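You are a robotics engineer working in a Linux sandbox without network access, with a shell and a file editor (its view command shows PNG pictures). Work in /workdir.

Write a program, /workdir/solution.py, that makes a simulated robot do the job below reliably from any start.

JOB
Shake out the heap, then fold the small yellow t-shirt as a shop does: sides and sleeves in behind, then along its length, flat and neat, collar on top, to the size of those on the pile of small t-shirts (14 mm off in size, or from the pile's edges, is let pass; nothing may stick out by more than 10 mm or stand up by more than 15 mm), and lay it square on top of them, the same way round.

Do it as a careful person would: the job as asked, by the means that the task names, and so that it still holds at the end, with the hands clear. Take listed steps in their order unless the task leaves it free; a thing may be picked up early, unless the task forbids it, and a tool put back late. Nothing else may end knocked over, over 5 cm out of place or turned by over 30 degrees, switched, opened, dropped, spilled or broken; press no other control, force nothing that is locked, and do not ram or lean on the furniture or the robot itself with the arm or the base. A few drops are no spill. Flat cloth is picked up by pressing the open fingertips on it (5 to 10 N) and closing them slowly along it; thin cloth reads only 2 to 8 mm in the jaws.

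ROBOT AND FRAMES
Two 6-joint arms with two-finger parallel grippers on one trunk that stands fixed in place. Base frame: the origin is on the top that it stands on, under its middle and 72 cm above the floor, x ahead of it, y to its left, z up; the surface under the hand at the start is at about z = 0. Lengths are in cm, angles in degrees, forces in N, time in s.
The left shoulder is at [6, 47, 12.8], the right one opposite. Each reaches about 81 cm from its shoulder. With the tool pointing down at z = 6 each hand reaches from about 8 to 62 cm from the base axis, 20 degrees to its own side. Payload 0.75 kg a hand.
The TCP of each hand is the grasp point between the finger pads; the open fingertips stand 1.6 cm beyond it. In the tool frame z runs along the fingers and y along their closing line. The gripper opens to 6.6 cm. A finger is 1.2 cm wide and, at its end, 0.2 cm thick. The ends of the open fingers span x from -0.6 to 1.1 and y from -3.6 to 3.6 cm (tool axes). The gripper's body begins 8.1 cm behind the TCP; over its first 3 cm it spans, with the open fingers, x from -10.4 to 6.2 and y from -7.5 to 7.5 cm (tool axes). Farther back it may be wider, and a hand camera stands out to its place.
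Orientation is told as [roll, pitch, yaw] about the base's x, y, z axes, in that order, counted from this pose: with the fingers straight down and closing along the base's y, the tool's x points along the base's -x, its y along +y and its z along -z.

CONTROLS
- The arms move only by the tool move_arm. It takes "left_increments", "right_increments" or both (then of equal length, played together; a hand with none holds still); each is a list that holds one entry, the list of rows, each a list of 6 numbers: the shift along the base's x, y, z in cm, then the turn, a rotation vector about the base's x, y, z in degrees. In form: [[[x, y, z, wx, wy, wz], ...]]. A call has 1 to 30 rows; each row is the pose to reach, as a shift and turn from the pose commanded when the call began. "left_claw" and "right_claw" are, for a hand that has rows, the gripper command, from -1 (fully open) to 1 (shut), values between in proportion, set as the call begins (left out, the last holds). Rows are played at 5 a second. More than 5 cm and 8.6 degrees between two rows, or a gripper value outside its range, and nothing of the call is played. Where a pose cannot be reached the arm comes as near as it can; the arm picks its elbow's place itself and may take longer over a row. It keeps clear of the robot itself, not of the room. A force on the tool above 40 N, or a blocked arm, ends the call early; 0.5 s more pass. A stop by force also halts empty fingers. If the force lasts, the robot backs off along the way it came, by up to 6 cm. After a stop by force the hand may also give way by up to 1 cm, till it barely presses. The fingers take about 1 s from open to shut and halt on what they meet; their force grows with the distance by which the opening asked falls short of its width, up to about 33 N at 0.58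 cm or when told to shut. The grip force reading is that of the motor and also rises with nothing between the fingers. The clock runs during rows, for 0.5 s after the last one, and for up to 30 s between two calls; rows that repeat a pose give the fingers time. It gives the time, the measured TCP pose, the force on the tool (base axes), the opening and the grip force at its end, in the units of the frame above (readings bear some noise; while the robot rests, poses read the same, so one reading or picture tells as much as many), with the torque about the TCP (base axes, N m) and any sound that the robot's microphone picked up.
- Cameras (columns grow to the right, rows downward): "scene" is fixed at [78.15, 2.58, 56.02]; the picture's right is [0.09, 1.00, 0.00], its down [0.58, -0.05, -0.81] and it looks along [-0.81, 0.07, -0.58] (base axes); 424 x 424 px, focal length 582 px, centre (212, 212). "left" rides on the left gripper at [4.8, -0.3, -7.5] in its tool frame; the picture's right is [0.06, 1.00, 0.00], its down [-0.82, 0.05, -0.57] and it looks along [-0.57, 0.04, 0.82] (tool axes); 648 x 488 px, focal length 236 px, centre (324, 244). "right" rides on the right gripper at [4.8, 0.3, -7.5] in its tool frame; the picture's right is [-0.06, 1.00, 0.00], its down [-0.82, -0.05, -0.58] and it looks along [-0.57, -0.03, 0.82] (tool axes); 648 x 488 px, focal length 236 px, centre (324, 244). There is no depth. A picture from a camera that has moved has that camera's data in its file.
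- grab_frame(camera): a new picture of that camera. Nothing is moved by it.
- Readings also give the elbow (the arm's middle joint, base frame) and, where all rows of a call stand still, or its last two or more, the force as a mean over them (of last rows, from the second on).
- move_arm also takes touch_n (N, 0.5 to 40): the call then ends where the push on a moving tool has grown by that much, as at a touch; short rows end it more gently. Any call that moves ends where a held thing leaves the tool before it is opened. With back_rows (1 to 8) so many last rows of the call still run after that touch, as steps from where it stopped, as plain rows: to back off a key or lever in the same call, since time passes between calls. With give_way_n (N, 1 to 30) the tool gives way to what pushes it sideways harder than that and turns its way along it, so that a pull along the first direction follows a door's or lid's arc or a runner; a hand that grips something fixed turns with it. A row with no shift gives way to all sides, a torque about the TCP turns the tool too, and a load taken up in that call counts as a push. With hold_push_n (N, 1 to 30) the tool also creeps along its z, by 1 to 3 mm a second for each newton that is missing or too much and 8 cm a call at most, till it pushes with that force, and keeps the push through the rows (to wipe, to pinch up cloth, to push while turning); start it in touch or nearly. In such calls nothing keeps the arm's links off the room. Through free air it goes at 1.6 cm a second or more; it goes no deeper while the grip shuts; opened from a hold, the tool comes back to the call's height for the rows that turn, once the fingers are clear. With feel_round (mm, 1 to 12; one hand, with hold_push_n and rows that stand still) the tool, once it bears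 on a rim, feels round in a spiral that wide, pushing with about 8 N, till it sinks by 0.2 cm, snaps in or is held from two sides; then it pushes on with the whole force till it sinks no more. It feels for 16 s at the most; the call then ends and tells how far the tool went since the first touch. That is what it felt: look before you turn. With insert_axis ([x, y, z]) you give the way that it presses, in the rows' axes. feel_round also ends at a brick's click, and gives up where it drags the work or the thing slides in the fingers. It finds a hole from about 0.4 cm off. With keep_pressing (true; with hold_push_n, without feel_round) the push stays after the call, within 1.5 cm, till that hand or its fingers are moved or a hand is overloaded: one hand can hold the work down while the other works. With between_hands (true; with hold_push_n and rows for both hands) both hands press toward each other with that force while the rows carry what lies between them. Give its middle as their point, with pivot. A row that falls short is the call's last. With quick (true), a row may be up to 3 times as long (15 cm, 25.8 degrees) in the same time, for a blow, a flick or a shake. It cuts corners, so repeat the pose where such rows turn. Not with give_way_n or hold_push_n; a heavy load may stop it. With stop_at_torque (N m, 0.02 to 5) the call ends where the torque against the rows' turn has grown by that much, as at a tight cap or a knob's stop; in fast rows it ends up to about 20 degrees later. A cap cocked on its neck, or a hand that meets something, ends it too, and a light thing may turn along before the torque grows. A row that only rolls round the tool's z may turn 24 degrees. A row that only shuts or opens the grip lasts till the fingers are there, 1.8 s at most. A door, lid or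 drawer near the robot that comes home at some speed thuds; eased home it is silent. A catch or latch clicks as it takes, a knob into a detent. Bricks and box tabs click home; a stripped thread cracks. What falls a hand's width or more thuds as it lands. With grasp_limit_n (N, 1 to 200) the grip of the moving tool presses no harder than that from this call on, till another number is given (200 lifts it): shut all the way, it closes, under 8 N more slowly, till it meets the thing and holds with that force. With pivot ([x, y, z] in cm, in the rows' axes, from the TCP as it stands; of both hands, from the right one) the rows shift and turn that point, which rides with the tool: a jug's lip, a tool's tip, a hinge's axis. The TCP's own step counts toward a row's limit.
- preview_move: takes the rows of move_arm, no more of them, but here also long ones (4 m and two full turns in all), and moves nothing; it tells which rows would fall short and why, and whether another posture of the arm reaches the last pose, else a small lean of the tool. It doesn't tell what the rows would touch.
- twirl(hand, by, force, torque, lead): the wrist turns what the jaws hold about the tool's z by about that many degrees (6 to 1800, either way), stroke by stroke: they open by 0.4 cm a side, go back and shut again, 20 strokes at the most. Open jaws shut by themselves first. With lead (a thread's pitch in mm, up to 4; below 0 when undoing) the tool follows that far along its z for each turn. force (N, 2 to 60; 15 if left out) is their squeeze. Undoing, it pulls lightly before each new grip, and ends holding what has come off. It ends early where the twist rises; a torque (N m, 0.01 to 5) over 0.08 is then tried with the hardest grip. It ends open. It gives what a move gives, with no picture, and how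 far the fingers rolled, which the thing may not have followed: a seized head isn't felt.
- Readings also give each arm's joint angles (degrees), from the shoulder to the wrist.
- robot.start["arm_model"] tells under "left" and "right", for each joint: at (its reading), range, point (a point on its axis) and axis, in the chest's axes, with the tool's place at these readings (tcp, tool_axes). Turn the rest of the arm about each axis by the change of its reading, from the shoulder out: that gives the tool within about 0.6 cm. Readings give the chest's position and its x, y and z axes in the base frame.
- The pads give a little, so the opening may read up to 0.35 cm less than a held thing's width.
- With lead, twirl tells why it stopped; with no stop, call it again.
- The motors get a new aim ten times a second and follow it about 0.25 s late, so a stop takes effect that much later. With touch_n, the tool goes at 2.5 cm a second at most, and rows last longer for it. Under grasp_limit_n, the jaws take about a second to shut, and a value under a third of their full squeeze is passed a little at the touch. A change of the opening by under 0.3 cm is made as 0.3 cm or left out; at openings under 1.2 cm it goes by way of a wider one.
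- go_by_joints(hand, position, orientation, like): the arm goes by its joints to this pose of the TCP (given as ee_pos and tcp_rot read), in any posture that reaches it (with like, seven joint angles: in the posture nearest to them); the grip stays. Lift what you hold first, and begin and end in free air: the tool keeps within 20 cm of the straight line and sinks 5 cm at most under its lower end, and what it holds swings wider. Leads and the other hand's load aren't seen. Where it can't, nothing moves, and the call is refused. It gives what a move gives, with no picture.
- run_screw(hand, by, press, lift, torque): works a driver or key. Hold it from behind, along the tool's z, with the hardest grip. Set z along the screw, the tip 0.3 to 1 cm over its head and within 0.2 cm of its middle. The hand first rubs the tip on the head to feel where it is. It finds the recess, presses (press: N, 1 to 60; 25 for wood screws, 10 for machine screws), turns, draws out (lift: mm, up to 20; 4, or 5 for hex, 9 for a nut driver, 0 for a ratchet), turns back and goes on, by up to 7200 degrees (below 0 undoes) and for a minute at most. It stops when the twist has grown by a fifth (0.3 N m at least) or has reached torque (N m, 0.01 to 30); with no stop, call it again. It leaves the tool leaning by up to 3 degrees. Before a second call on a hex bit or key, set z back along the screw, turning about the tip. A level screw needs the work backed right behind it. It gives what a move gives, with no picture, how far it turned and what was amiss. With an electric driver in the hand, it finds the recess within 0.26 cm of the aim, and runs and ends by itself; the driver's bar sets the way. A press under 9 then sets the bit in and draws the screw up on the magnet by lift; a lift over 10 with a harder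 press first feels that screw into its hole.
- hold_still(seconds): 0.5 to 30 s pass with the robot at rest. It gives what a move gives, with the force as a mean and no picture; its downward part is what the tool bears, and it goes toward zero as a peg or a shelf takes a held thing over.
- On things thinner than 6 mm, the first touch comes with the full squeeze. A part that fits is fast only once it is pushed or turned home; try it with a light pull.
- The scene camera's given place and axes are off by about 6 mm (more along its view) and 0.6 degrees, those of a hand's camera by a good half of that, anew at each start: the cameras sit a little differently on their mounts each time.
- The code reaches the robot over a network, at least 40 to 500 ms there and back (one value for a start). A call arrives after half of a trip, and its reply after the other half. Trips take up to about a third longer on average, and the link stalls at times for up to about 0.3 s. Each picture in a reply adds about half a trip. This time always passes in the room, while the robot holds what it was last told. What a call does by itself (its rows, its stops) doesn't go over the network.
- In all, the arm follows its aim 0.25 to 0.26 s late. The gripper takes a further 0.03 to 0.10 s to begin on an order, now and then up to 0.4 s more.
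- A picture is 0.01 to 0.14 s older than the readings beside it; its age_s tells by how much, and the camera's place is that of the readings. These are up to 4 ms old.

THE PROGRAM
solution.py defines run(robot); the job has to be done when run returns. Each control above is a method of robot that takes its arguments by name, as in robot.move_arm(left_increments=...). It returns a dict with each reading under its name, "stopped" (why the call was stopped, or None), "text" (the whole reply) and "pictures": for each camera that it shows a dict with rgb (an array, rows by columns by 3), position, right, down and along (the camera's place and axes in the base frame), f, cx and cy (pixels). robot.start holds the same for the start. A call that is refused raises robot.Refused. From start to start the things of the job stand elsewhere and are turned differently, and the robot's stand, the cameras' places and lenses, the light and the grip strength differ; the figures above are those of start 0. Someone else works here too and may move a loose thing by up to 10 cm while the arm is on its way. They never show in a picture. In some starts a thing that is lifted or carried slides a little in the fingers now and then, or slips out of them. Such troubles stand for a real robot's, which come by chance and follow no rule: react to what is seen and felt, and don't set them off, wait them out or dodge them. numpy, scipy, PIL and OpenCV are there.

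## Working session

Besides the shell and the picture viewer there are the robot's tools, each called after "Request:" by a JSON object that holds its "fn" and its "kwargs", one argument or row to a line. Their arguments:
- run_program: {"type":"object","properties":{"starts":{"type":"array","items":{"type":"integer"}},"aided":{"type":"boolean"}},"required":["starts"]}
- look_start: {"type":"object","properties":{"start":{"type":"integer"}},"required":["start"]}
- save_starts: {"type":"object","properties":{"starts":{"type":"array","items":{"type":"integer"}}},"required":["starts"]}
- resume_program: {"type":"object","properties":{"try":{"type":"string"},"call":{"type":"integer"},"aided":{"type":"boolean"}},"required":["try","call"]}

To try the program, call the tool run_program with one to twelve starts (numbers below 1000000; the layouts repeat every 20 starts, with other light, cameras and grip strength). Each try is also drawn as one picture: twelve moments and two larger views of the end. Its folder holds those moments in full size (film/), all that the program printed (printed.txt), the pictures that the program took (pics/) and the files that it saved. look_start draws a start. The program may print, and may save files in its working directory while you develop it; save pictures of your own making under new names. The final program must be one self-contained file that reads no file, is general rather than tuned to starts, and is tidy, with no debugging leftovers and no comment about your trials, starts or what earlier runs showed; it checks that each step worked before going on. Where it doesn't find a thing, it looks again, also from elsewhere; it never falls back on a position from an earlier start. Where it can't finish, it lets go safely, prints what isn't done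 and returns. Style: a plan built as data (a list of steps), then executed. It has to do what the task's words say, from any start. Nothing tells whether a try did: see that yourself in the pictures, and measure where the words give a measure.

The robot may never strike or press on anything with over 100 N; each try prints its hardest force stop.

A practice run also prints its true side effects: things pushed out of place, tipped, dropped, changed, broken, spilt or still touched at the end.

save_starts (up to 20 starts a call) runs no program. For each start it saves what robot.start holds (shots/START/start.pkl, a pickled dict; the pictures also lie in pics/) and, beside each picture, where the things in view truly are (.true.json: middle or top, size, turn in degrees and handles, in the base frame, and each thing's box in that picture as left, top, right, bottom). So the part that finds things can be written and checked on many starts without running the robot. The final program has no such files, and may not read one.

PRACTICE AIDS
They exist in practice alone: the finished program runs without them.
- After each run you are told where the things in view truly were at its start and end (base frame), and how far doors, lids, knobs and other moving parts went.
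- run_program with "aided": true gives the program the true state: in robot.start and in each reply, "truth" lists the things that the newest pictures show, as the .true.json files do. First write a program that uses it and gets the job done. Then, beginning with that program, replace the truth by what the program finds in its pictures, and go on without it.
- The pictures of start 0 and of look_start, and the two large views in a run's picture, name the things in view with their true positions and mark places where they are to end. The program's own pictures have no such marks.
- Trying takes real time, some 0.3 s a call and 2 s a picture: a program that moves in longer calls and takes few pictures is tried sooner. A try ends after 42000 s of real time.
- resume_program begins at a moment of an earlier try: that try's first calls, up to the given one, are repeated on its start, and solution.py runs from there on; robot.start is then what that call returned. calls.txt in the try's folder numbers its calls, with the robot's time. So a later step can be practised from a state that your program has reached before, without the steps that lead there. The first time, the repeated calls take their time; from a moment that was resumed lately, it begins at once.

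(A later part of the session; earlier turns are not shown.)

View /workdir/view/a.jpg

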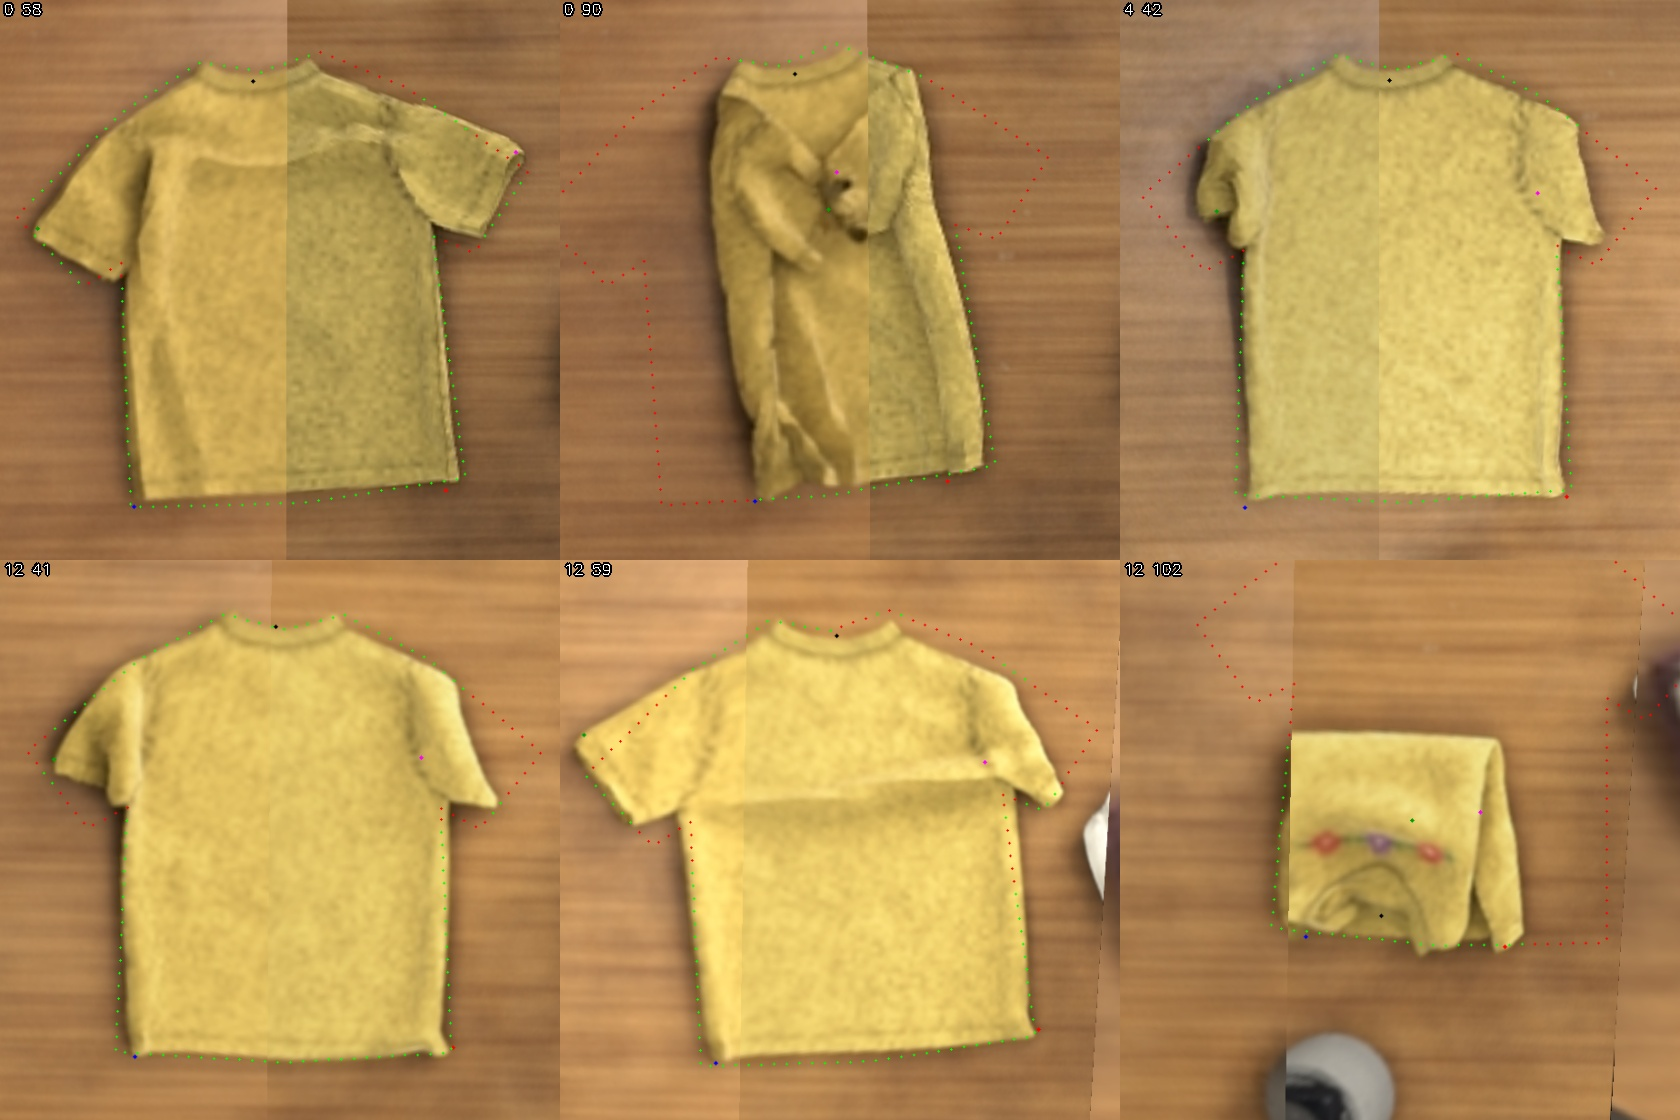

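```bash
cd /workdir && ls && wc -l src/* dev/*.py && cat src/a_base.py src/b_see.py
```

```text
build.sh
dev
pics
runs
shots
solution.py
src
start0
view
   137 src/a_base.py
   192 src/b_see.py
    75 src/c_move.py
   163 src/d_cloth.py
   171 src/f_hands.py
   131 dev/cal.py
   738 dev/core.py
    40 dev/ex.py
    78 dev/fake.py
    79 dev/lib.py
    16 dev/mont.py
    11 dev/raw.py
    39 dev/rec.py
    15 dev/seq.py
    43 dev/show.py
    18 dev/t1.py
    17 dev/t2.py
    23 dev/t3.py
    14 dev/tr.py
    12 dev/vis.py
  2012 total
import contextlib
import itertools
from typing import NamedTuple

import cv2
import numpy as np
from scipy.ndimage import (binary_fill_holes, distance_transform_edt, gaussian_filter1d, map_coordinates,
                           maximum_filter1d, minimum_filter1d)
from scipy.optimize import least_squares
from scipy.spatial import cKDTree
from scipy.spatial.transform import Rotation

# ---------------------------------------------------------------- geometry

HANDS = ("left", "right")
SIDE = {"left": 1, "right": -1}
OTHER = {"left": "right", "right": "left"}
SHOULDER = {hand: np.array([6.0, 47.0 * SIDE[hand], 12.8]) for hand in HANDS}
UPPER_ARM, FOREARM, WRIST_TO_TIP, TCP_TO_TIP = 30.6, 30.0, 21.6, 1.6
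FULL_GAP = 6.6
UP = np.array([0.0, 0.0, 1.0])


def norm(v):
    return np.sqrt(np.square(v).sum(-1))


def unit(v):
    return np.asarray(v, float) / max(norm(v), 1e-9)


def at(point, z=0.0):
    """The point at height z over or under the given one."""
    return np.array([point[0], point[1], z], float)


def heading(degrees):
    return np.array([np.cos(np.radians(degrees)), np.sin(np.radians(degrees)), 0.0])


def azimuth(v):
    return np.degrees(np.arctan2(v[1], v[0]))


def wrap(degrees):
    return (degrees + 180) % 360 - 180


def turn(vector):
    """Rotation matrix of a rotation vector in degrees."""
    return cv2.Rodrigues(np.radians(np.asarray(vector, float)))[0]


def turn_between(a, b):
    return Rotation.from_matrix(b @ a.T).as_rotvec(degrees=True)


def attitude(yaw, lean=0.0, toward=None):
    """The fingers turned by yaw, their tips leaning toward an azimuth (the yaw, if none is given)."""
    return turn(lean * heading((yaw if toward is None else toward) - 90)) @ turn(yaw * UP)


class Pose(NamedTuple):
    """The point between the fingertips, and the hand's turn from pointing straight down."""
    tip: np.ndarray
    rot: np.ndarray

    @property
    def tcp(self):
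        return self.tip + TCP_TO_TIP * self.rot[:, 2]

    def shifted(self, by):
        return Pose(self.tip + by, self.rot)

    def toward(self, other, part):
        return Pose(self.tip + part * (other.tip - self.tip),
                    turn(part * turn_between(self.rot, other.rot)) @ self.rot)


def outward(hand, point):
    """Azimuth of a point as seen from the hand's shoulder."""
    return azimuth(at(point) - SHOULDER[hand])


def joint_lines(hand, pose):
    """A point on each of the six joint axes and its direction, from the shoulder out."""
    shoulder, along = SHOULDER[hand], -pose.rot[:, 2]
    wrist = pose.tip - WRIST_TO_TIP * along
    span = np.clip(norm(wrist - shoulder), 5, UPPER_ARM + FOREARM - 0.01)
    across = heading(outward(hand, wrist) + 90)
    rise = np.degrees(np.arccos((UPPER_ARM ** 2 + span ** 2 - FOREARM ** 2) / (2 * UPPER_ARM * span)))
    elbow = shoulder + UPPER_ARM * turn(-rise * across) @ unit(wrist - shoulder)
    forearm = unit(wrist - elbow)
    hinge = unit(forearm[[1, 2, 0]] * along[[2, 0, 1]] - forearm[[2, 0, 1]] * along[[1, 2, 0]])
    return [(shoulder, UP), (shoulder, across), (elbow, across), (wrist, forearm), (wrist, hinge), (wrist, along)]


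def displaced(lines, offsets, point, rot):
    """Where a frame on the hand gets to when each joint is turned by its offset."""
    for (origin, axis), offset in zip(lines[::-1], offsets[::-1]):
        step = turn(axis * offset)
        point, rot = origin + step @ (point - origin), step @ rot
    return point, rot


# Balls (x, y, z, radius) round the fingers, their rail, the camera, the motor and the wrist, from the fingertips.
HAND_BALLS = np.array([[0, 0, 1.5, 1.5], [0, -2, 6.5, 2.6], [0, 2, 6.5, 2.6], [0, -5, 11.2, 3.4], [0, 5, 11.2, 3.4],
                       [-3, 0, 12, 4], [7, 0, 13, 4.6], [0, 0, 17, 4], [0, 0, 21.6, 4.5]])


def arm_balls(pose, lines):
    """Balls that cover the hand and the forearm."""
    return np.r_[np.c_[pose.tip + HAND_BALLS[:, :3] @ pose.rot.T, HAND_BALLS[:, 3]],
                 np.c_[np.linspace(lines[3][0], lines[2][0], 6)[1:], np.full(5, 4.0)]]


def room_between(poses):
    a, b = (arm_balls(poses[hand], joint_lines(hand, poses[hand])) for hand in HANDS)
    return (norm(a[:, None, :3] - b[:, :3]) - a[:, 3:] - b[:, 3]).min()


def in_reach(hand, pose, spare=1.0):
    """Whether the arm gets there with its wrist bent and clear of the table, the post, the wall and itself."""
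    lines = joint_lines(hand, pose)
    _, (shoulder, across), (elbow, _), (wrist, forearm), (_, hinge), (_, along) = lines
    bend = np.degrees(np.arccos(np.clip(forearm @ along, -1, 1)))
    if not (norm(wrist - shoulder) < 59.8 - spare and 12 + 6 * spare < bend < 125 - 5 * spare
            and hinge @ across > -0.5 + 0.3 * spare and hinge @ pose.rot[:, 1] > -0.98 + 0.05 * spare):
        return False
    balls = arm_balls(pose, lines)
    centres, radii = balls[:, :3], balls[:, 3]
    body = slice(3, len(HAND_BALLS))
    own_arm = np.r_[[at(shoulder, 4)], np.linspace(shoulder, elbow, 6)[:-1]]
    return bool(min((centres[body, 2] - radii[body]).min(),
                    (norm(centres[:, :2]) - radii - np.where(centres[:, 2] < 10, 4.0, 2.5)).min(),
                    (norm(centres[body, None] - own_arm).min(1) - radii[body]).min() - 5,
                    SHOULDER["left"][1] + 8 - elbow[1]) > spare)
# ---------------------------------------------------------------- cameras

CELL = 0.25
MAP_ORIGIN = np.array([-4.0, -68.0])
MAP = np.stack(np.meshgrid(np.arange(MAP_ORIGIN[0], 74, CELL), np.arange(MAP_ORIGIN[1], 50, CELL), [0.0],
                           indexing="ij"), -1)[:, :, 0]
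# How far each camera's data may be off: six joint offsets, then the mount's shift and turn.
SPREAD = {"left": np.array([1.2, 0.5, 0.5, 3, 3, 3, 0.25, 0.25, 0.25, 0.3, 0.3, 0.3]),
          "right": np.array([1.2, 0.5, 0.5, 3, 3, 3, 0.25, 0.25, 0.25, 0.3, 0.3, 0.3]),
          "scene": np.array([0.5, 0.5, 0.8, 0.5, 0.5, 0.5])}

# Corners round one finger, from its tip.
FINGER = np.array([[-0.6, 0, 0], [0.6, 0, 0], [-0.6, 0.3, 0], [-1.6, 0, 7], [1.4, 0, 7], [-1.9, 4.5, 6], [1.4, 4.5, 6],
                   [-2, 5, 9], [3, 0, 9]])


def blur(image, sigma):
    return cv2.GaussianBlur(np.asarray(image, np.float32), (0, 0), sigma)


def disc(radius):
    return cv2.getStructuringElement(cv2.MORPH_ELLIPSE, (2 * radius + 1, 2 * radius + 1))


def grown(mask, radius):
    return cv2.dilate(mask.astype(np.uint8), disc(radius)) > 0


def shrunk(mask, radius):
    return cv2.erode(mask.astype(np.uint8), disc(radius)) > 0


def largest(mask):
    count, labels, stats, _ = cv2.connectedComponentsWithStats(mask.astype(np.uint8))
    return labels == 1 + stats[1:, cv2.CC_STAT_AREA].argmax() if count > 1 else mask


class View:
    """One picture, its camera's place, and what each pixel shows by its colour."""

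    def __init__(self, camera, picture, reading=None, gap=FULL_GAP):
        self.camera, self.rgb, self.focal, self.reading, self.gap = camera, picture["rgb"], picture["f"], reading, gap
        self.centre = np.array([picture["cx"], picture["cy"]]) - 0.5
        axes = np.array([picture["right"], picture["down"], picture["along"]]).T
        self.told = np.array(picture["position"], float), Rotation.from_matrix(axes).as_matrix()
        self.place, self.axes = self.told
        self.lines = joint_lines(camera, reading) if camera in HANDS else []
        self.light = np.log(self.rgb.sum(2, dtype=np.float32) + 30)
        self._sort_colours()

    def _sort_colours(self):
        """Colours are judged against the table's, which takes out the camera's cast and exposure."""
        smooth = blur(self.rgb, 0.8) + 3
        red, green, blue = np.log(smooth).transpose(2, 0, 1)
        warm, gold, level = red - green, green - blue, smooth.sum(2)
        rows, columns = np.indices(level.shape)
        rays = self.rays(np.stack([columns, rows], -1))
        spots = self.place + rays * (self.place[2] / np.maximum(-rays[..., 2:], 1e-3))
        table = (abs(spots[..., 0] - 35) < 30) & (abs(spots[..., 1] + 5) < 50) & (warm > 0.2) & (level > 130)
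        if table.sum() < 500:
            table = level >= np.median(level)
        warm0, gold0, level0 = (np.median(a[table]) for a in (warm, gold, level))
        self.tint = (gold - gold0) - 1.5 * (warm - warm0)
        self.pale = (gold0 + warm0) - (gold + warm)
        self.level = level / level0
        self.yellow = (self.tint > 0.23) & (self.pale < 0.35) & (self.level > 0.2)
        self.wood = shrunk((abs(self.tint) < 0.2) & (abs(self.pale) < 0.4) & (self.level > 0.35), 2)

    def correct(self, error):
        (place, axes), self.error = self.told, error
        self.place, self.axes = displaced(self.lines, error[:-6], place + axes @ error[-6:-3], axes @ turn(error[-3:]))

    def open_pixels(self):
        """The pixels that the camera's own fingers leave free."""
        fingers = np.zeros(self.light.shape, np.uint8)
        if self.reading:
            tip, rot = displaced(self.lines, self.error[:-6], *self.reading)
            for side in (1, -1):
                corners = tip + ((FINGER + [0, self.gap / 2, 0]) * [1, side, 1]) @ rot.T
                cv2.fillConvexPoly(fingers, cv2.convexHull(self.pixels(corners).astype(np.int32)), 1)
        return ~grown(fingers, 9)

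    def rays(self, pixels):
        flat = (pixels - self.centre) / self.focal
        return np.concatenate([flat, np.ones_like(flat[..., :1])], -1) @ self.axes.T

    def spots(self, pixels, z=0.0):
        rays = self.rays(pixels)
        return self.place + rays * ((z - self.place[2]) / rays[..., 2:])

    def pixels(self, points):
        local = (points - self.place) @ self.axes
        return self.centre + self.focal * local[..., :2] / np.maximum(local[..., 2:], 1e-2)

    def sample(self, image, points):
        """The values that an image of this view has at a grid of points; zero outside of the view."""
        where = np.clip(self.pixels(points), -9, 9999).astype(np.float32)
        return cv2.remap(np.asarray(image, np.float32), where, None, cv2.INTER_LINEAR)


def feature_matches(views):
    """Pairs of pixels that show the same spot of the room, for the pairs of views of one hand."""
    sift = cv2.SIFT_create(2000, contrastThreshold=0.01)
    found = [sift.detectAndCompute(cv2.cvtColor(view.rgb, cv2.COLOR_RGB2GRAY), None) for view in views]
    matches = []
    for (a, (keys_a, marks_a)), (b, (keys_b, marks_b)) in itertools.combinations(zip(views, found), 2):
        if a.camera != b.camera or min(len(keys_a), len(keys_b)) < 25:
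            continue
        pairs = np.array([keys_a[best.queryIdx].pt + keys_b[best.trainIdx].pt
                          for best, second in cv2.BFMatcher().knnMatch(marks_a, marks_b, k=2)
                          if best.distance < 0.75 * second.distance]).reshape(-1, 4) - 0.25
        pairs = pairs[norm(pairs[:, :2] - pairs[:, 2:]) > 3]
        if len(pairs) < 25:
            continue
        _, agree = cv2.findEssentialMat((pairs[:, :2] - a.centre) / a.focal, (pairs[:, 2:] - b.centre) / b.focal,
                                        np.eye(3), cv2.RANSAC, 0.999, 1 / a.focal)
        if agree is not None and np.count_nonzero(agree) >= 22:
            pairs = pairs[agree.ravel() > 0]
            matches.append((a, b, pairs[::1 + len(pairs) // 150]))
    return matches


def grain_map(view):
    """The table's grain as seen from straight above, and where the view shows it."""
    shown = (view.sample(view.wood, MAP) > 0.5) & (norm(MAP - at(view.place)) < 1.7 * view.place[2])
    light = view.sample(blur(view.light, 0.8), MAP) * shown
    fine, coarse = (blur(light, sigma) / (blur(shown, sigma) + 1e-4) for sigma in (0.7, 2.5))
    shown = shrunk(shown, 3)
    return np.clip(fine - coarse, -0.05, 0.05) * shown, shown


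def grain_matches(views, search, half=14):
    """Pairs of pixels that show the same spot of the table, each with a weight for either direction."""
    matches = []
    grains = [grain_map(view) for view in views]
    wide = half + search
    for (a, (grain_a, shown_a)), (b, (grain_b, shown_b)) in itertools.combinations(zip(views, grains), 2):
        shared = cv2.blur(np.float32(shown_a & shown_b), (2 * half + 1, 2 * half + 1))
        rows = []
        for i, j in wide + 18 * np.argwhere(shared[wide:-wide:18, wide:-wide:18] > 0.97):
            score = cv2.matchTemplate(grain_b[i - wide:i + wide + 1, j - wide:j + wide + 1],
                                      grain_a[i - half:i + half + 1, j - half:j + half + 1], cv2.TM_CCOEFF_NORMED)
            u, v = np.unravel_index(score.argmax(), score.shape)
            if score[u, v] < 0.55 or min(u, v) == 0 or max(u, v) == 2 * search:
                continue
            peak = score[u - 1:u + 2, v - 1:v + 2].astype(float)
            slope = np.array([peak[2, 1] - peak[0, 1], peak[1, 2] - peak[1, 0]]) / 2
            skew = (peak[0, 2] + peak[2, 0] - peak[2, 2] - peak[0, 0]) / 4
            curve = np.array([[2 * peak[1, 1] - peak[2, 1] - peak[0, 1], skew],
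                              [skew, 2 * peak[1, 1] - peak[1, 2] - peak[1, 0]]])
            sharpness, directions = np.linalg.eigh(curve)
            if sharpness[0] > 1e-6:
                shift = np.clip(np.linalg.solve(curve, slope), -1, 1) + [u - search, v - search]
                weight = (directions * np.sqrt(sharpness / sharpness[1]) * [0.5, 1]).T
                rows.append(np.r_[a.pixels(MAP[i, j]), b.pixels(MAP[i, j] + at(shift * CELL)), weight.ravel()])
        if len(rows) > 3:
            matches.append((a, b, np.array(rows)))
    return matches


def fit_camera_errors(views):
    """The errors that make all views agree, and for each hand how many spots of the table bear them out."""
    def errors(scaled):
        return {name: part * SPREAD[name] for name, part in zip(SPREAD, np.split(scaled, [12, 24]))}

    def off_line(a, b, pairs):
        rays_a, rays_b, base = a.rays(pairs[:, :2]), b.rays(pairs[:, 2:]), b.place - a.place
        plane_a, plane_b = np.cross(base, rays_a), np.cross(base, rays_b)
        scale = np.hypot(norm(plane_b @ a.axes[:, :2]), norm(plane_a @ b.axes[:, :2]))
        return a.focal * (rays_a * plane_b).sum(1) / scale

    def off_spot(a, b, rows):
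        apart = (a.spots(rows[:, :2]) - b.spots(rows[:, 2:4]))[:, :2]
        return np.einsum("nij,nj->ni", rows[:, 4:].reshape(-1, 2, 2), apart) / 0.1

    def misfit(scaled):
        for view in views:
            view.correct(errors(scaled)[view.camera])
        off = np.concatenate([[0.0]] + [off_line(*m) for m in features] + [off_spot(*m).ravel() for m in grain])
        return np.r_[off / (1 + off ** 2) ** 0.4, 1.5 * scaled]

    features, grain, scaled = feature_matches(views), [], np.zeros(30)
    for search in (0, 12, 6):
        if search:
            grain = grain_matches(views, search)
        scaled = least_squares(misfit, scaled, max_nfev=30, ftol=1e-4).x
        misfit(scaled)
    support = {hand: sum(int((norm(off_spot(*m)) < 1).sum()) for m in grain if hand in (m[0].camera, m[1].camera))
               for hand in HANDS}
    return errors(scaled), support
```

```bash
cd /workdir && cat src/c_move.py src/d_cloth.py
```

```text
# ---------------------------------------------------------------- arms

class Setback(Exception):
    """A step did not work out."""


class Arms:
    """Moves the fingertips to true poses, making up for the errors that the cameras have shown."""

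    def __init__(self, robot):
        self.robot, self.state = robot, robot.start
        self.errors = {name: 0 * spread for name, spread in SPREAD.items()}
        self.command = {hand: self.reading(hand) for hand in HANDS}
        self.aim = dict(self.command)

    def reading(self, hand):
        rot = Rotation.from_euler("xyz", self.state[hand + "_tcp_rot"], degrees=True).as_matrix()
        return Pose(np.array(self.state[hand + "_ee_pos"]) - TCP_TO_TIP * rot[:, 2], rot)

    def pose(self, hand):
        reading = self.reading(hand)
        return Pose(*displaced(joint_lines(hand, reading), self.errors[hand][:6], *reading))

    def gap(self, hand):
        return self.state[hand + "_finger_gap"]

    def look(self, camera, picture=None):
        picture = picture or self.robot.grab_frame(camera=camera)["pictures"][camera]
        view = View(camera, picture, *((self.reading(camera), self.gap(camera)) if camera in HANDS else ()))
        view.correct(self.errors[camera])
        return view

    def play(self, paths, gaps=None, **options):
        """Play one pose a row for each hand; gaps are the finger openings to set at the start."""
        count = max(map(len, paths.values()))
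        for first in range(0, count, 30):
            call, ends = dict(options), {}
            for hand, path in paths.items():
                poses = [path[min(row, len(path) - 1)] for row in range(first, min(first + 30, count))]
                told = [Pose(*displaced(joint_lines(hand, p), -self.errors[hand][:6], *p)) for p in poses]
                start = self.command[hand]
                call[hand + "_increments"] = [[np.r_[p.tcp - start.tcp, turn_between(start.rot, p.rot)].tolist()
                                               for p in told]]
                if gaps and hand in gaps:
                    call[hand + "_claw"] = float(1 - 2 * gaps[hand] / FULL_GAP)
                ends[hand] = told[-1], poses[-1]
            self.state = self.robot.move_arm(**call)
            for hand in paths:
                self.command[hand], self.aim[hand] = ends[hand]
                if self.state["stopped"] or "hold_push_n" in options:
                    self.take_stock(hand)
            if self.state["stopped"]:
                return False
        return True

    def take_stock(self, hand):
        """Count the next move from where the hand has got to, which makes up for its trailing."""
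        self.command[hand], self.aim[hand] = self.reading(hand), self.pose(hand)

    def move(self, *stations, gaps=None, step=4.5, rest=0, **options):
        """Go through stations ({hand: pose}) on straight lines, by step cm a row at the most."""
        quick = step > 4.5
        paths = {hand: [self.aim[hand]] for station in stations for hand in station}
        for station in stations:
            legs = {hand: (path[-1], station.get(hand, path[-1])) for hand, path in paths.items()}
            rows = max(max(norm(b.tip - a.tip) / step, norm(turn_between(a.rot, b.rot)) / (20 if quick else 7.5))
                       for a, b in legs.values())
            rows = max(1, int(np.ceil(rows)))
            for hand, (a, b) in legs.items():
                paths[hand] += [a.toward(b, (row + 1) / rows) for row in range(rows)]
        if quick:
            options["quick"] = True
        return self.play({hand: path[1:] + path[-1:] * rest for hand, path in paths.items()}, gaps, **options)




# ---------------------------------------------------------------- the shirt as seen from above

# The shirt's pattern: how far each place is from the middle line, and how far down from the collar.
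NAPE, NECK, SEAM, CUFF_TOP, CUFF_END = (0, 1.2), (4.7, 0), (11.2, 3.4), (20.2, 10.8), (15.4, 16.8)
ARMPIT, HEM_CORNER, HEM_MIDDLE = (12.3, 15.2), (13.2, 34.4), (0, 35.2)
HALF_PATTERN = np.array([NAPE, NECK, SEAM, CUFF_TOP, CUFF_END, ARMPIT, HEM_CORNER, HEM_MIDDLE], float)
PATTERN = np.r_[HALF_PATTERN, HALF_PATTERN[-2:0:-1] * [-1, 1]]
PACE = 0.5


class Frame(NamedTuple):
    """Where a shirt lies: the point between the collar's two tips, and the azimuth from hem to collar."""
    origin: np.ndarray
    up: float

    @property
    def axes(self):
        return np.array([heading(self.up + 90), -heading(self.up)])

    def point(self, place, side=1):
        return self.origin + np.multiply(place, [side, 1]) @ self.axes

    def place(self, points):
        return (points - self.origin) @ self.axes.T


def paced(loop, smoothing):
    """Evenly spaced points along a closed line, running anticlockwise, and the outward normal at each."""
    loop = loop if cv2.contourArea(np.float32(loop[:, :2]), True) > 0 else loop[::-1]
    loop = np.r_[loop, loop[:1]]
    run = np.r_[0, np.cumsum(norm(np.diff(loop, axis=0)))]
    points = np.stack([np.interp(np.arange(0, run[-1], PACE), run, column) for column in loop.T], 1)
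    ahead = gaussian_filter1d(points, smoothing, axis=0, order=1, mode="wrap")
    return points, np.cross(ahead, UP) / np.maximum(norm(ahead), 1e-6)[:, None]


class Patch:
    """A region of the map with its outline."""

    def __init__(self, mask, seen):
        self.mask, self.seen = binary_fill_holes(largest(blur(mask, 0.8) > 0.5)), seen
        self.area = self.mask.sum() * CELL ** 2
        self.depth = CELL * (distance_transform_edt(self.mask) - distance_transform_edt(~self.mask) + 0.5 - self.mask)
        self.outline = self.normals = np.zeros((0, 3))
        if self.area > 4:
            cells = max(cv2.findContours(np.uint8(self.mask), cv2.RETR_EXTERNAL, cv2.CHAIN_APPROX_NONE)[0], key=len)
            loop = gaussian_filter1d(MAP[cells[:, 0, 1], cells[:, 0, 0]], 0.8, axis=0, mode="wrap")
            self.outline, self.normals = paced(loop, 1.2)
            self.outline += self.normals * CELL / 2
            self.centre = MAP[self.mask].mean(0)
        self.in_sight = on_map(shrunk(seen, 3), self.outline) > 0.5

    def corners(self):
        """The outline's convex corners, each with its inward direction and how sharp it is."""
        def bend(reach):
            back, ahead = (np.roll(self.outline, by, 0) - self.outline for by in (reach, -reach))
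            return wrap(azimuth(ahead.T) - azimuth(-back.T)), back + ahead

        (fine, _), (coarse, inward) = bend(2), bend(5)
        sharpness = np.minimum(fine + 15, coarse) / 90
        peaks = (fine + coarse == maximum_filter1d(fine + coarse, 9, mode="wrap")) & (sharpness > 0.4)
        peaks &= minimum_filter1d(self.in_sight, 5, mode="wrap")
        return [Corner(self.outline[i], unit(inward[i]), min(sharpness[i], 1.0)) for i in np.flatnonzero(peaks)]


class Corner(NamedTuple):
    point: np.ndarray
    inward: np.ndarray
    worth: float


def on_map(values, points):
    cells = (np.asarray(points)[..., :2] - MAP_ORIGIN) / CELL
    return map_coordinates(np.float32(values), cells.reshape(-1, 2).T, order=1, mode="nearest").reshape(cells.shape[:-1])


def seen_from(view, pixels, z):
    seen = view.sample(view.open_pixels(), MAP + z * UP) > 0.99
    return Patch(seen & (view.sample(pixels, MAP + z * UP) > 0.5), seen)


def common(patches):
    """What some view shows and no view rules out."""
    shown = np.any([patch.mask for patch in patches], 0)
    ruled_out = np.any([patch.seen & (patch.depth < -CELL) for patch in patches], 0)
    return Patch(shown & ~ruled_out, np.any([patch.seen for patch in patches], 0))


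class Cloth:
    """The yellow shirt on the table, from several views."""

    def __init__(self, views, z=0.3):
        self.views, self.z = views, z
        self.sights = [seen_from(view, view.yellow, z) for view in views]
        self.patch = common(self.sights)

    def loose_ends(self):
        """Corners to take hold of. Those that lie flat show at one spot from all sides, and are worth more."""
        found = [(view, corner) for view, sight in zip(self.views, self.sights) if sight.area > 4
                 for corner in sight.corners() if on_map(self.patch.depth, corner.point) > -0.8]
        ends = [corner._replace(worth=0.3 * corner.worth) for corner in self.patch.corners()]
        for view, corner in found:
            alike = [(v, c) for v, c in found if norm(c.point - corner.point) < 0.7 and c.inward @ corner.inward > 0.7]
            slants = [(v.place - corner.point) / v.place[2] for v, _ in alike]
            flat = min(max(norm(a - b) for a in slants for b in slants) / 0.6, 1)
            point, inward, worth = (np.mean(values, 0) for values in zip(*(c for _, c in alike)))
            ends.append(Corner(point, unit(inward), worth * (0.5 + 0.5 * flat)))
        kept = []
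        for end in sorted(ends, key=lambda end: -end.worth):
            if all(norm(end.point - other.point) > 2.5 for other in kept):
                kept.append(end)
        return kept


class Match:
    """The pattern laid over a patch so that as much of their outlines as can be runs together."""

    EDGE, NORMALS = paced(Frame(np.zeros(3), 0).point(PATTERN), 1.2)
    PLACES = Frame(np.zeros(3), 0).place(EDGE)

    def __init__(self, patch, frame):
        self.patch, self.frame = patch, frame
        outline, normals = patch.outline[patch.in_sight], patch.normals[patch.in_sight]
        tree = cKDTree(np.c_[outline, 2 * normals])
        for reach in (2.5, 2.0, 1.5, 1.5, 1.0, 1.0, 1.0, 1.0):
            rot = turn(self.frame.up * UP)
            edge = self.frame.origin + self.EDGE @ rot.T
            apart, nearest = tree.query(np.c_[edge, 2 * self.NORMALS @ rot.T])
            self.support = np.exp(-0.5 * (apart / reach) ** 2)
            normal = normals[nearest]
            slopes = np.c_[normal[:, :2], np.cross(edge - self.frame.origin, normal)[:, 2]] * self.support[:, None]
            off = ((outline[nearest] - edge) * normal).sum(1) * self.support
            change = np.linalg.solve(slopes.T @ slopes + 0.1 * np.eye(3), slopes.T @ off)
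            self.frame = Frame(self.frame.origin + at(change), self.frame.up + np.degrees(change[2]))
        cells = (self.frame.point(PATTERN)[:, :2] - MAP_ORIGIN) / CELL
        inside = cv2.fillPoly(np.zeros(patch.mask.shape, np.uint8), [np.int32(cells[:, ::-1].round())], 1) > 0
        self.filled = (inside & patch.mask).sum() / max(inside.sum(), 1)
        self.spilt = (patch.mask & ~grown(inside, 4)).sum() / patch.mask.sum()
        self.score = self.support.mean() - 0.7 * self.spilt

    def near(self, place, side, radius):
        """How well the outline bears out the pattern round one of its places, from 0 to 1."""
        return self.support[norm(self.PLACES - np.multiply(place, [side, 1])) < radius].mean()


def best_match(patch):
    """Tries the pattern in every direction, at the shift that most pieces of the outline vote for."""
    outline, normals = patch.outline[patch.in_sight], patch.normals[patch.in_sight]
    guesses = []
    for up in range(0, 360, 6):
        rot = turn(up * UP)
        ours, theirs = np.nonzero(normals @ (Match.NORMALS @ rot.T).T > 0.96)
        shifts = outline[ours] - (Match.EDGE @ rot.T)[theirs] - patch.centre
        votes = blur(np.histogram2d(shifts[:, 0], shifts[:, 1], 80, [[-40, 40]] * 2)[0], 1.2)
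        middles = np.indices(votes.shape).transpose(1, 2, 0) - 39.5 - 17 * heading(up)[:2]
        votes *= norm(middles) < 11
        best = np.unravel_index(votes.argmax(), votes.shape)
        guesses.append((votes[best], Frame(patch.centre + at(np.subtract(best, 39.5)), up)))
    peaks = maximum_filter1d([votes for votes, _ in guesses], 3, mode="wrap")
    return max((Match(patch, frame) for (votes, frame), peak in zip(guesses, peaks) if votes == peak),
               key=lambda match: match.score)
```

```bash
cd /workdir && cat src/f_hands.py dev/ex.py
```

```text
# ---------------------------------------------------------------- taking hold of cloth

# From here the two hands' cameras see the whole work area, and each is out of the other's way.
PARK = {hand: Pose(np.array([27, 4 + 24.5 * SIDE[hand], 40]), attitude(-90 * SIDE[hand], 15)) for hand in HANDS}
HOVER, PINCH_FORCE, EMPTY_GAP = 4.0, 6.0, 0.07


class Grip(NamedTuple):
    """Where to pinch, the azimuth of the closing line, by how much it may differ, and the opening."""
    point: np.ndarray
    line: float
    play: float = 30
    gap: float = 3.5


def wish(tip, spin=0.0, lean=0.0, toward=0.0):
    """A place for the fingertips, with the hand's turn from where it stood, upright, when it took hold."""
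    return Pose(tip, attitude(spin, lean, toward))


def holds(hand, grip):
    """The ways in which a hand can make a grip, as (cost, yaw, pose), the easiest first."""
    found = []
    for off, flip in itertools.product(np.arange(-grip.play, grip.play + 1, 15), (-90, 90)):
        yaw = grip.line + off + flip
        for lean in (0, 10, -10, 20, -20, 30, 40):
            pose = Pose(at(grip.point), attitude(yaw, lean))
            if in_reach(hand, pose) and in_reach(hand, above(pose)):
                roll = wrap(yaw - outward(hand, pose.tip))
                found.append((abs(off) / 30 + abs(lean) / 25 + (roll / 110) ** 2, yaw, pose))
    return sorted(found, key=lambda hold: hold[0])


def above(pose):
    return pose.shifted(HOVER * UP + 5 * pose.rot[:, 2])


def eased(station):
    """The same places with the hands leaning away from their shoulders just enough for reach and room."""
    for least in range(0, 61, 5):
        poses = {}
        for hand, (tip, rot) in station.items():
            leans = range(least, 66, 5) if least else sorted(range(-40, 66, 5), key=abs)
            leaning = (Pose(tip, attitude(0, lean, outward(hand, tip)) @ rot) for lean in leans)
            poses[hand] = next((pose for pose in leaning if in_reach(hand, pose)), None)
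        if None in poses.values():
            break
        if room_between({**PARK, **poses}) > 1:
            return poses
    raise Setback("a place is out of reach")


def passable(start, end):
    for part in (0.25, 0.5, 0.75):
        between = {hand: start[hand].toward(pose, part) for hand, pose in end.items()}
        if room_between({**PARK, **between}) < 0 or not all(in_reach(*item, 0) for item in between.items()):
            return False
    return True


def way(start, end, halvings=2):
    """Stations that lead from start to end."""
    if passable(start, end):
        return [end]
    if not halvings:
        raise Setback("the way is blocked")
    middle = eased({hand: start[hand].toward(pose, 0.5) for hand, pose in end.items()})
    return way(start, middle, halvings - 1) + way(middle, end, halvings - 1)


def route_poses(start, yaws, wishes):
    stations = [start]
    for wished in wishes:
        end = eased({hand: Pose(tip, rot @ attitude(yaws[hand])) for hand, (tip, rot) in wished.items()})
        stations += way(stations[-1], end)
    return stations[1:]


def choose_holds(grips, route, hands=HANDS):
    """Which hand makes which grip, and how, so that the route (a function of {hand: grip}) can be gone after it."""
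    options = []
    for order in itertools.permutations(hands, len(grips)):
        for choice in itertools.product(*(holds(hand, grip) for hand, grip in zip(order, grips))):
            cost = sum(cost - SIDE[hand] * pose.tip[1] / 20 for hand, (cost, _, pose) in zip(order, choice))
            options.append((cost, order, choice))
    tries = 0
    for _, order, choice in sorted(options, key=lambda option: option[0]):
        yaws, poses = ({hand: hold[k] for hand, hold in zip(order, choice)} for k in (1, 2))
        if room_between({**PARK, **poses}) > 1 and tries < 60:
            tries += 1
            with contextlib.suppress(Setback):
                way(PARK, {hand: above(pose) for hand, pose in poses.items()})
                last = route_poses(poses, yaws, route(dict(zip(order, grips))))[-1]
                way(PARK, {hand: above(pose) for hand, pose in last.items()})
                return dict(zip(order, grips)), yaws, poses
    raise Setback("the hands cannot get at the cloth there")


def outline_shift(patch, closer, point):
    """By how much a closer look shows the outline round a point shifted, and how ill it fits even so."""
    near = patch.outline[norm(patch.outline - at(point)) < 5]
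    near = near[on_map(shrunk(closer.seen, 3), near) > 0.5]
    if len(near) < 6:
        return np.zeros(3), 0.0
    shifts = np.array([(x, y, 0) for x, y in itertools.product(np.arange(-1.5, 1.51, 0.1), repeat=2)])
    misfits = np.minimum(abs(on_map(closer.depth, near + shifts[:, None])), 1.5).mean(1)
    best = np.argmin(misfits + 0.08 * norm(shifts))
    return shifts[best], misfits[best]


class Hands(Arms):
    """Pinches cloth, carries it along a route and lets go."""

    def __init__(self, robot):
        super().__init__(robot)
        self.yaws = {}

    def park(self):
        stations = [PARK]
        with contextlib.suppress(Setback):
            stations = way(self.aim, PARK)
        self.move(*stations, step=10, rest=1, gaps=dict.fromkeys(HANDS, FULL_GAP))

    def survey(self, z=0.3):
        self.park()
        return Cloth([self.look(hand) for hand in HANDS], z)

    def take(self, cloth, grips, route, hands=HANDS, floor=0.0, flat=True):
        """Pinches the cloth; returns {hand: grip}. The outline of flat cloth is used to aim from close by."""
        grips, self.yaws, poses = choose_holds(grips, route, hands)
        poses = {hand: pose.shifted(floor * UP) for hand, pose in poses.items()}
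        self.go(*way(self.aim, {**PARK, **{hand: above(pose) for hand, pose in poses.items()}}),
                {hand: pose.shifted(HOVER * UP) for hand, pose in poses.items()},
                step=10, rest=1, gaps={hand: grip.gap for hand, grip in grips.items()})
        for hand, grip in grips.items():
            self.take_stock(hand)
            closer = Cloth([self.look(hand)], cloth.z).patch
            shift, misfit = outline_shift(cloth.patch, closer, grip.point)
            self.robot.say("aim", hand, np.round(grip.point, 1), np.round(shift, 1), round(misfit, 2))  # DEV
            if flat and misfit < 0.3:
                poses[hand] = poses[hand].shifted(shift)
        self.move(poses, step=2)
        self.play({hand: [self.aim[hand]] * 3 for hand in grips}, dict.fromkeys(grips, 0), hold_push_n=PINCH_FORCE)
        self.check_hold()
        return grips

    def go(self, *stations, **options):
        if not self.move(*stations, **options):
            raise Setback(self.state["stopped"])

    def check_hold(self):
        if any(self.gap(hand) < EMPTY_GAP for hand in self.yaws):
            raise Setback("the cloth is not in the fingers")

    def carry(self, wishes, **options):
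        self.go(*route_poses(self.aim, self.yaws, wishes), **options)
        self.check_hold()

    def let_go(self, gap=3.0, brush=np.zeros(3)):
        """Opens the fingers, brushes them along by so much to lay the pinched end down, and draws them back."""
        paths = {}
        for hand in self.yaws:
            here = self.aim[hand]
            there = here.shifted(brush)
            paths[hand] = [here, here, here.toward(there, 0.5), there] + [there.toward(above(there), part)
                                                                          for part in (0.2, 0.55, 1)]
        if paths:
            self.play(paths, dict.fromkeys(paths, gap))
        self.yaws = {}
from core import *
from rec import *
def P(h,x,y,z,yaw=None,lean=0):
    p=np.array([x,y,z],float); a=outward(h,p)
    return Pose(p,attitude(a if yaw is None else yaw,lean,a))
CAL=[{'left':P('left',22,14,21,0),'right':P('right',30,-35,21,0)},
     {'left':P('left',38,14,16,-90),'right':P('right',34,-30,28,90)},
     {'left':P('left',36,14,26,-50,28),'right':P('right',32,-16,18,60,0)},PARK]
def calibrate(A):
    V=[A.look(c,p) for c,p in A.robot.start['pictures'].items()]
    for st in CAL:
        A.move(st,step=10,rest=1); V+=[A.look(h) for h in HANDS]
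    A.errors,s=fit_camera_errors(V); A.robot.say('cal',s,{k:np.round(v,3).tolist() for k,v in A.errors.items()})
    for h in HANDS: A.take_stock(h)
    return V
def viewpoint(target,bearing,distance=40):
    for slant in range(28,-20,-4):
        rot=attitude(bearing,60-slant)
        camera=target+distance*(np.cos(np.radians(slant))*UP+np.sin(np.radians(slant))*heading(bearing))
        q=Pose(camera-rot@np.array([-4.8,0,9.1]),rot)
        if in_reach('right',q,2): return q
def corner_grip(c,inset=1.4,play=30,gap=3.5): return Grip(c.point+inset*c.inward,azimuth(c.inward)+90,play,gap)
def fling(A,C,grips,span,drop,end,y0,shakes=2,flat=True,speed=6):
    """span None: feel for it. end(grips)-> x at which the hands end"""
    def route(g,sp=None):
        d=g['left'].point-g['right'].point; spin=wrap(90-azimuth(d)); sp=sp or span or norm(d); x=end(g); s=np.sign(x-30)
        row=lambda x,z,w=sp:{h:wish(np.array([x,y0+SIDE[h]*w/2,z]),spin) for h in HANDS}
        c=((g['left'].point+g['right'].point)/2+[30,y0,0])/2
        return [{h:wish(at(g[h].point,7)) for h in HANDS},{h:wish(at(c+SIDE[h]*min(sp,norm(d))/2*heading(90-spin/2),drop/2+7),spin/2) for h in HANDS},row(30,drop+4),row(x-s*(drop+1),drop+3),row(x-4*s,4,sp-1),row(x,1.0,sp-1.5)]
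    g=A.take(C,grips,route,flat=flat); sp=span
    if not span:
        sp=norm(g['left'].point-g['right'].point); A.carry(route(g,sp-2)[:3],step=8); base=None
        while sp<37:
            sp=min(sp+3,37); A.carry(route(g,sp)[2:3]); m=norm(A.pose('left').tip-A.pose('right').tip); base=sp-m if base is None else min(base,sp-m)
            A.robot.say('stretch',round(sp,1),round(m,1),round(sp-m,2))
            if sp-m>base+0.6: sp-=3; break
    else: A.carry(route(g)[:3],step=8)
    if shakes: A.play({h:[A.aim[h].shifted(-7*UP),A.aim[h].shifted(-7*UP),A.aim[h],A.aim[h]]*shakes for h in HANDS},quick=True)
    A.look('scene')
    A.carry(route(g,sp)[3:],step=speed); A.look('left'); A.let_go(); return sp
```

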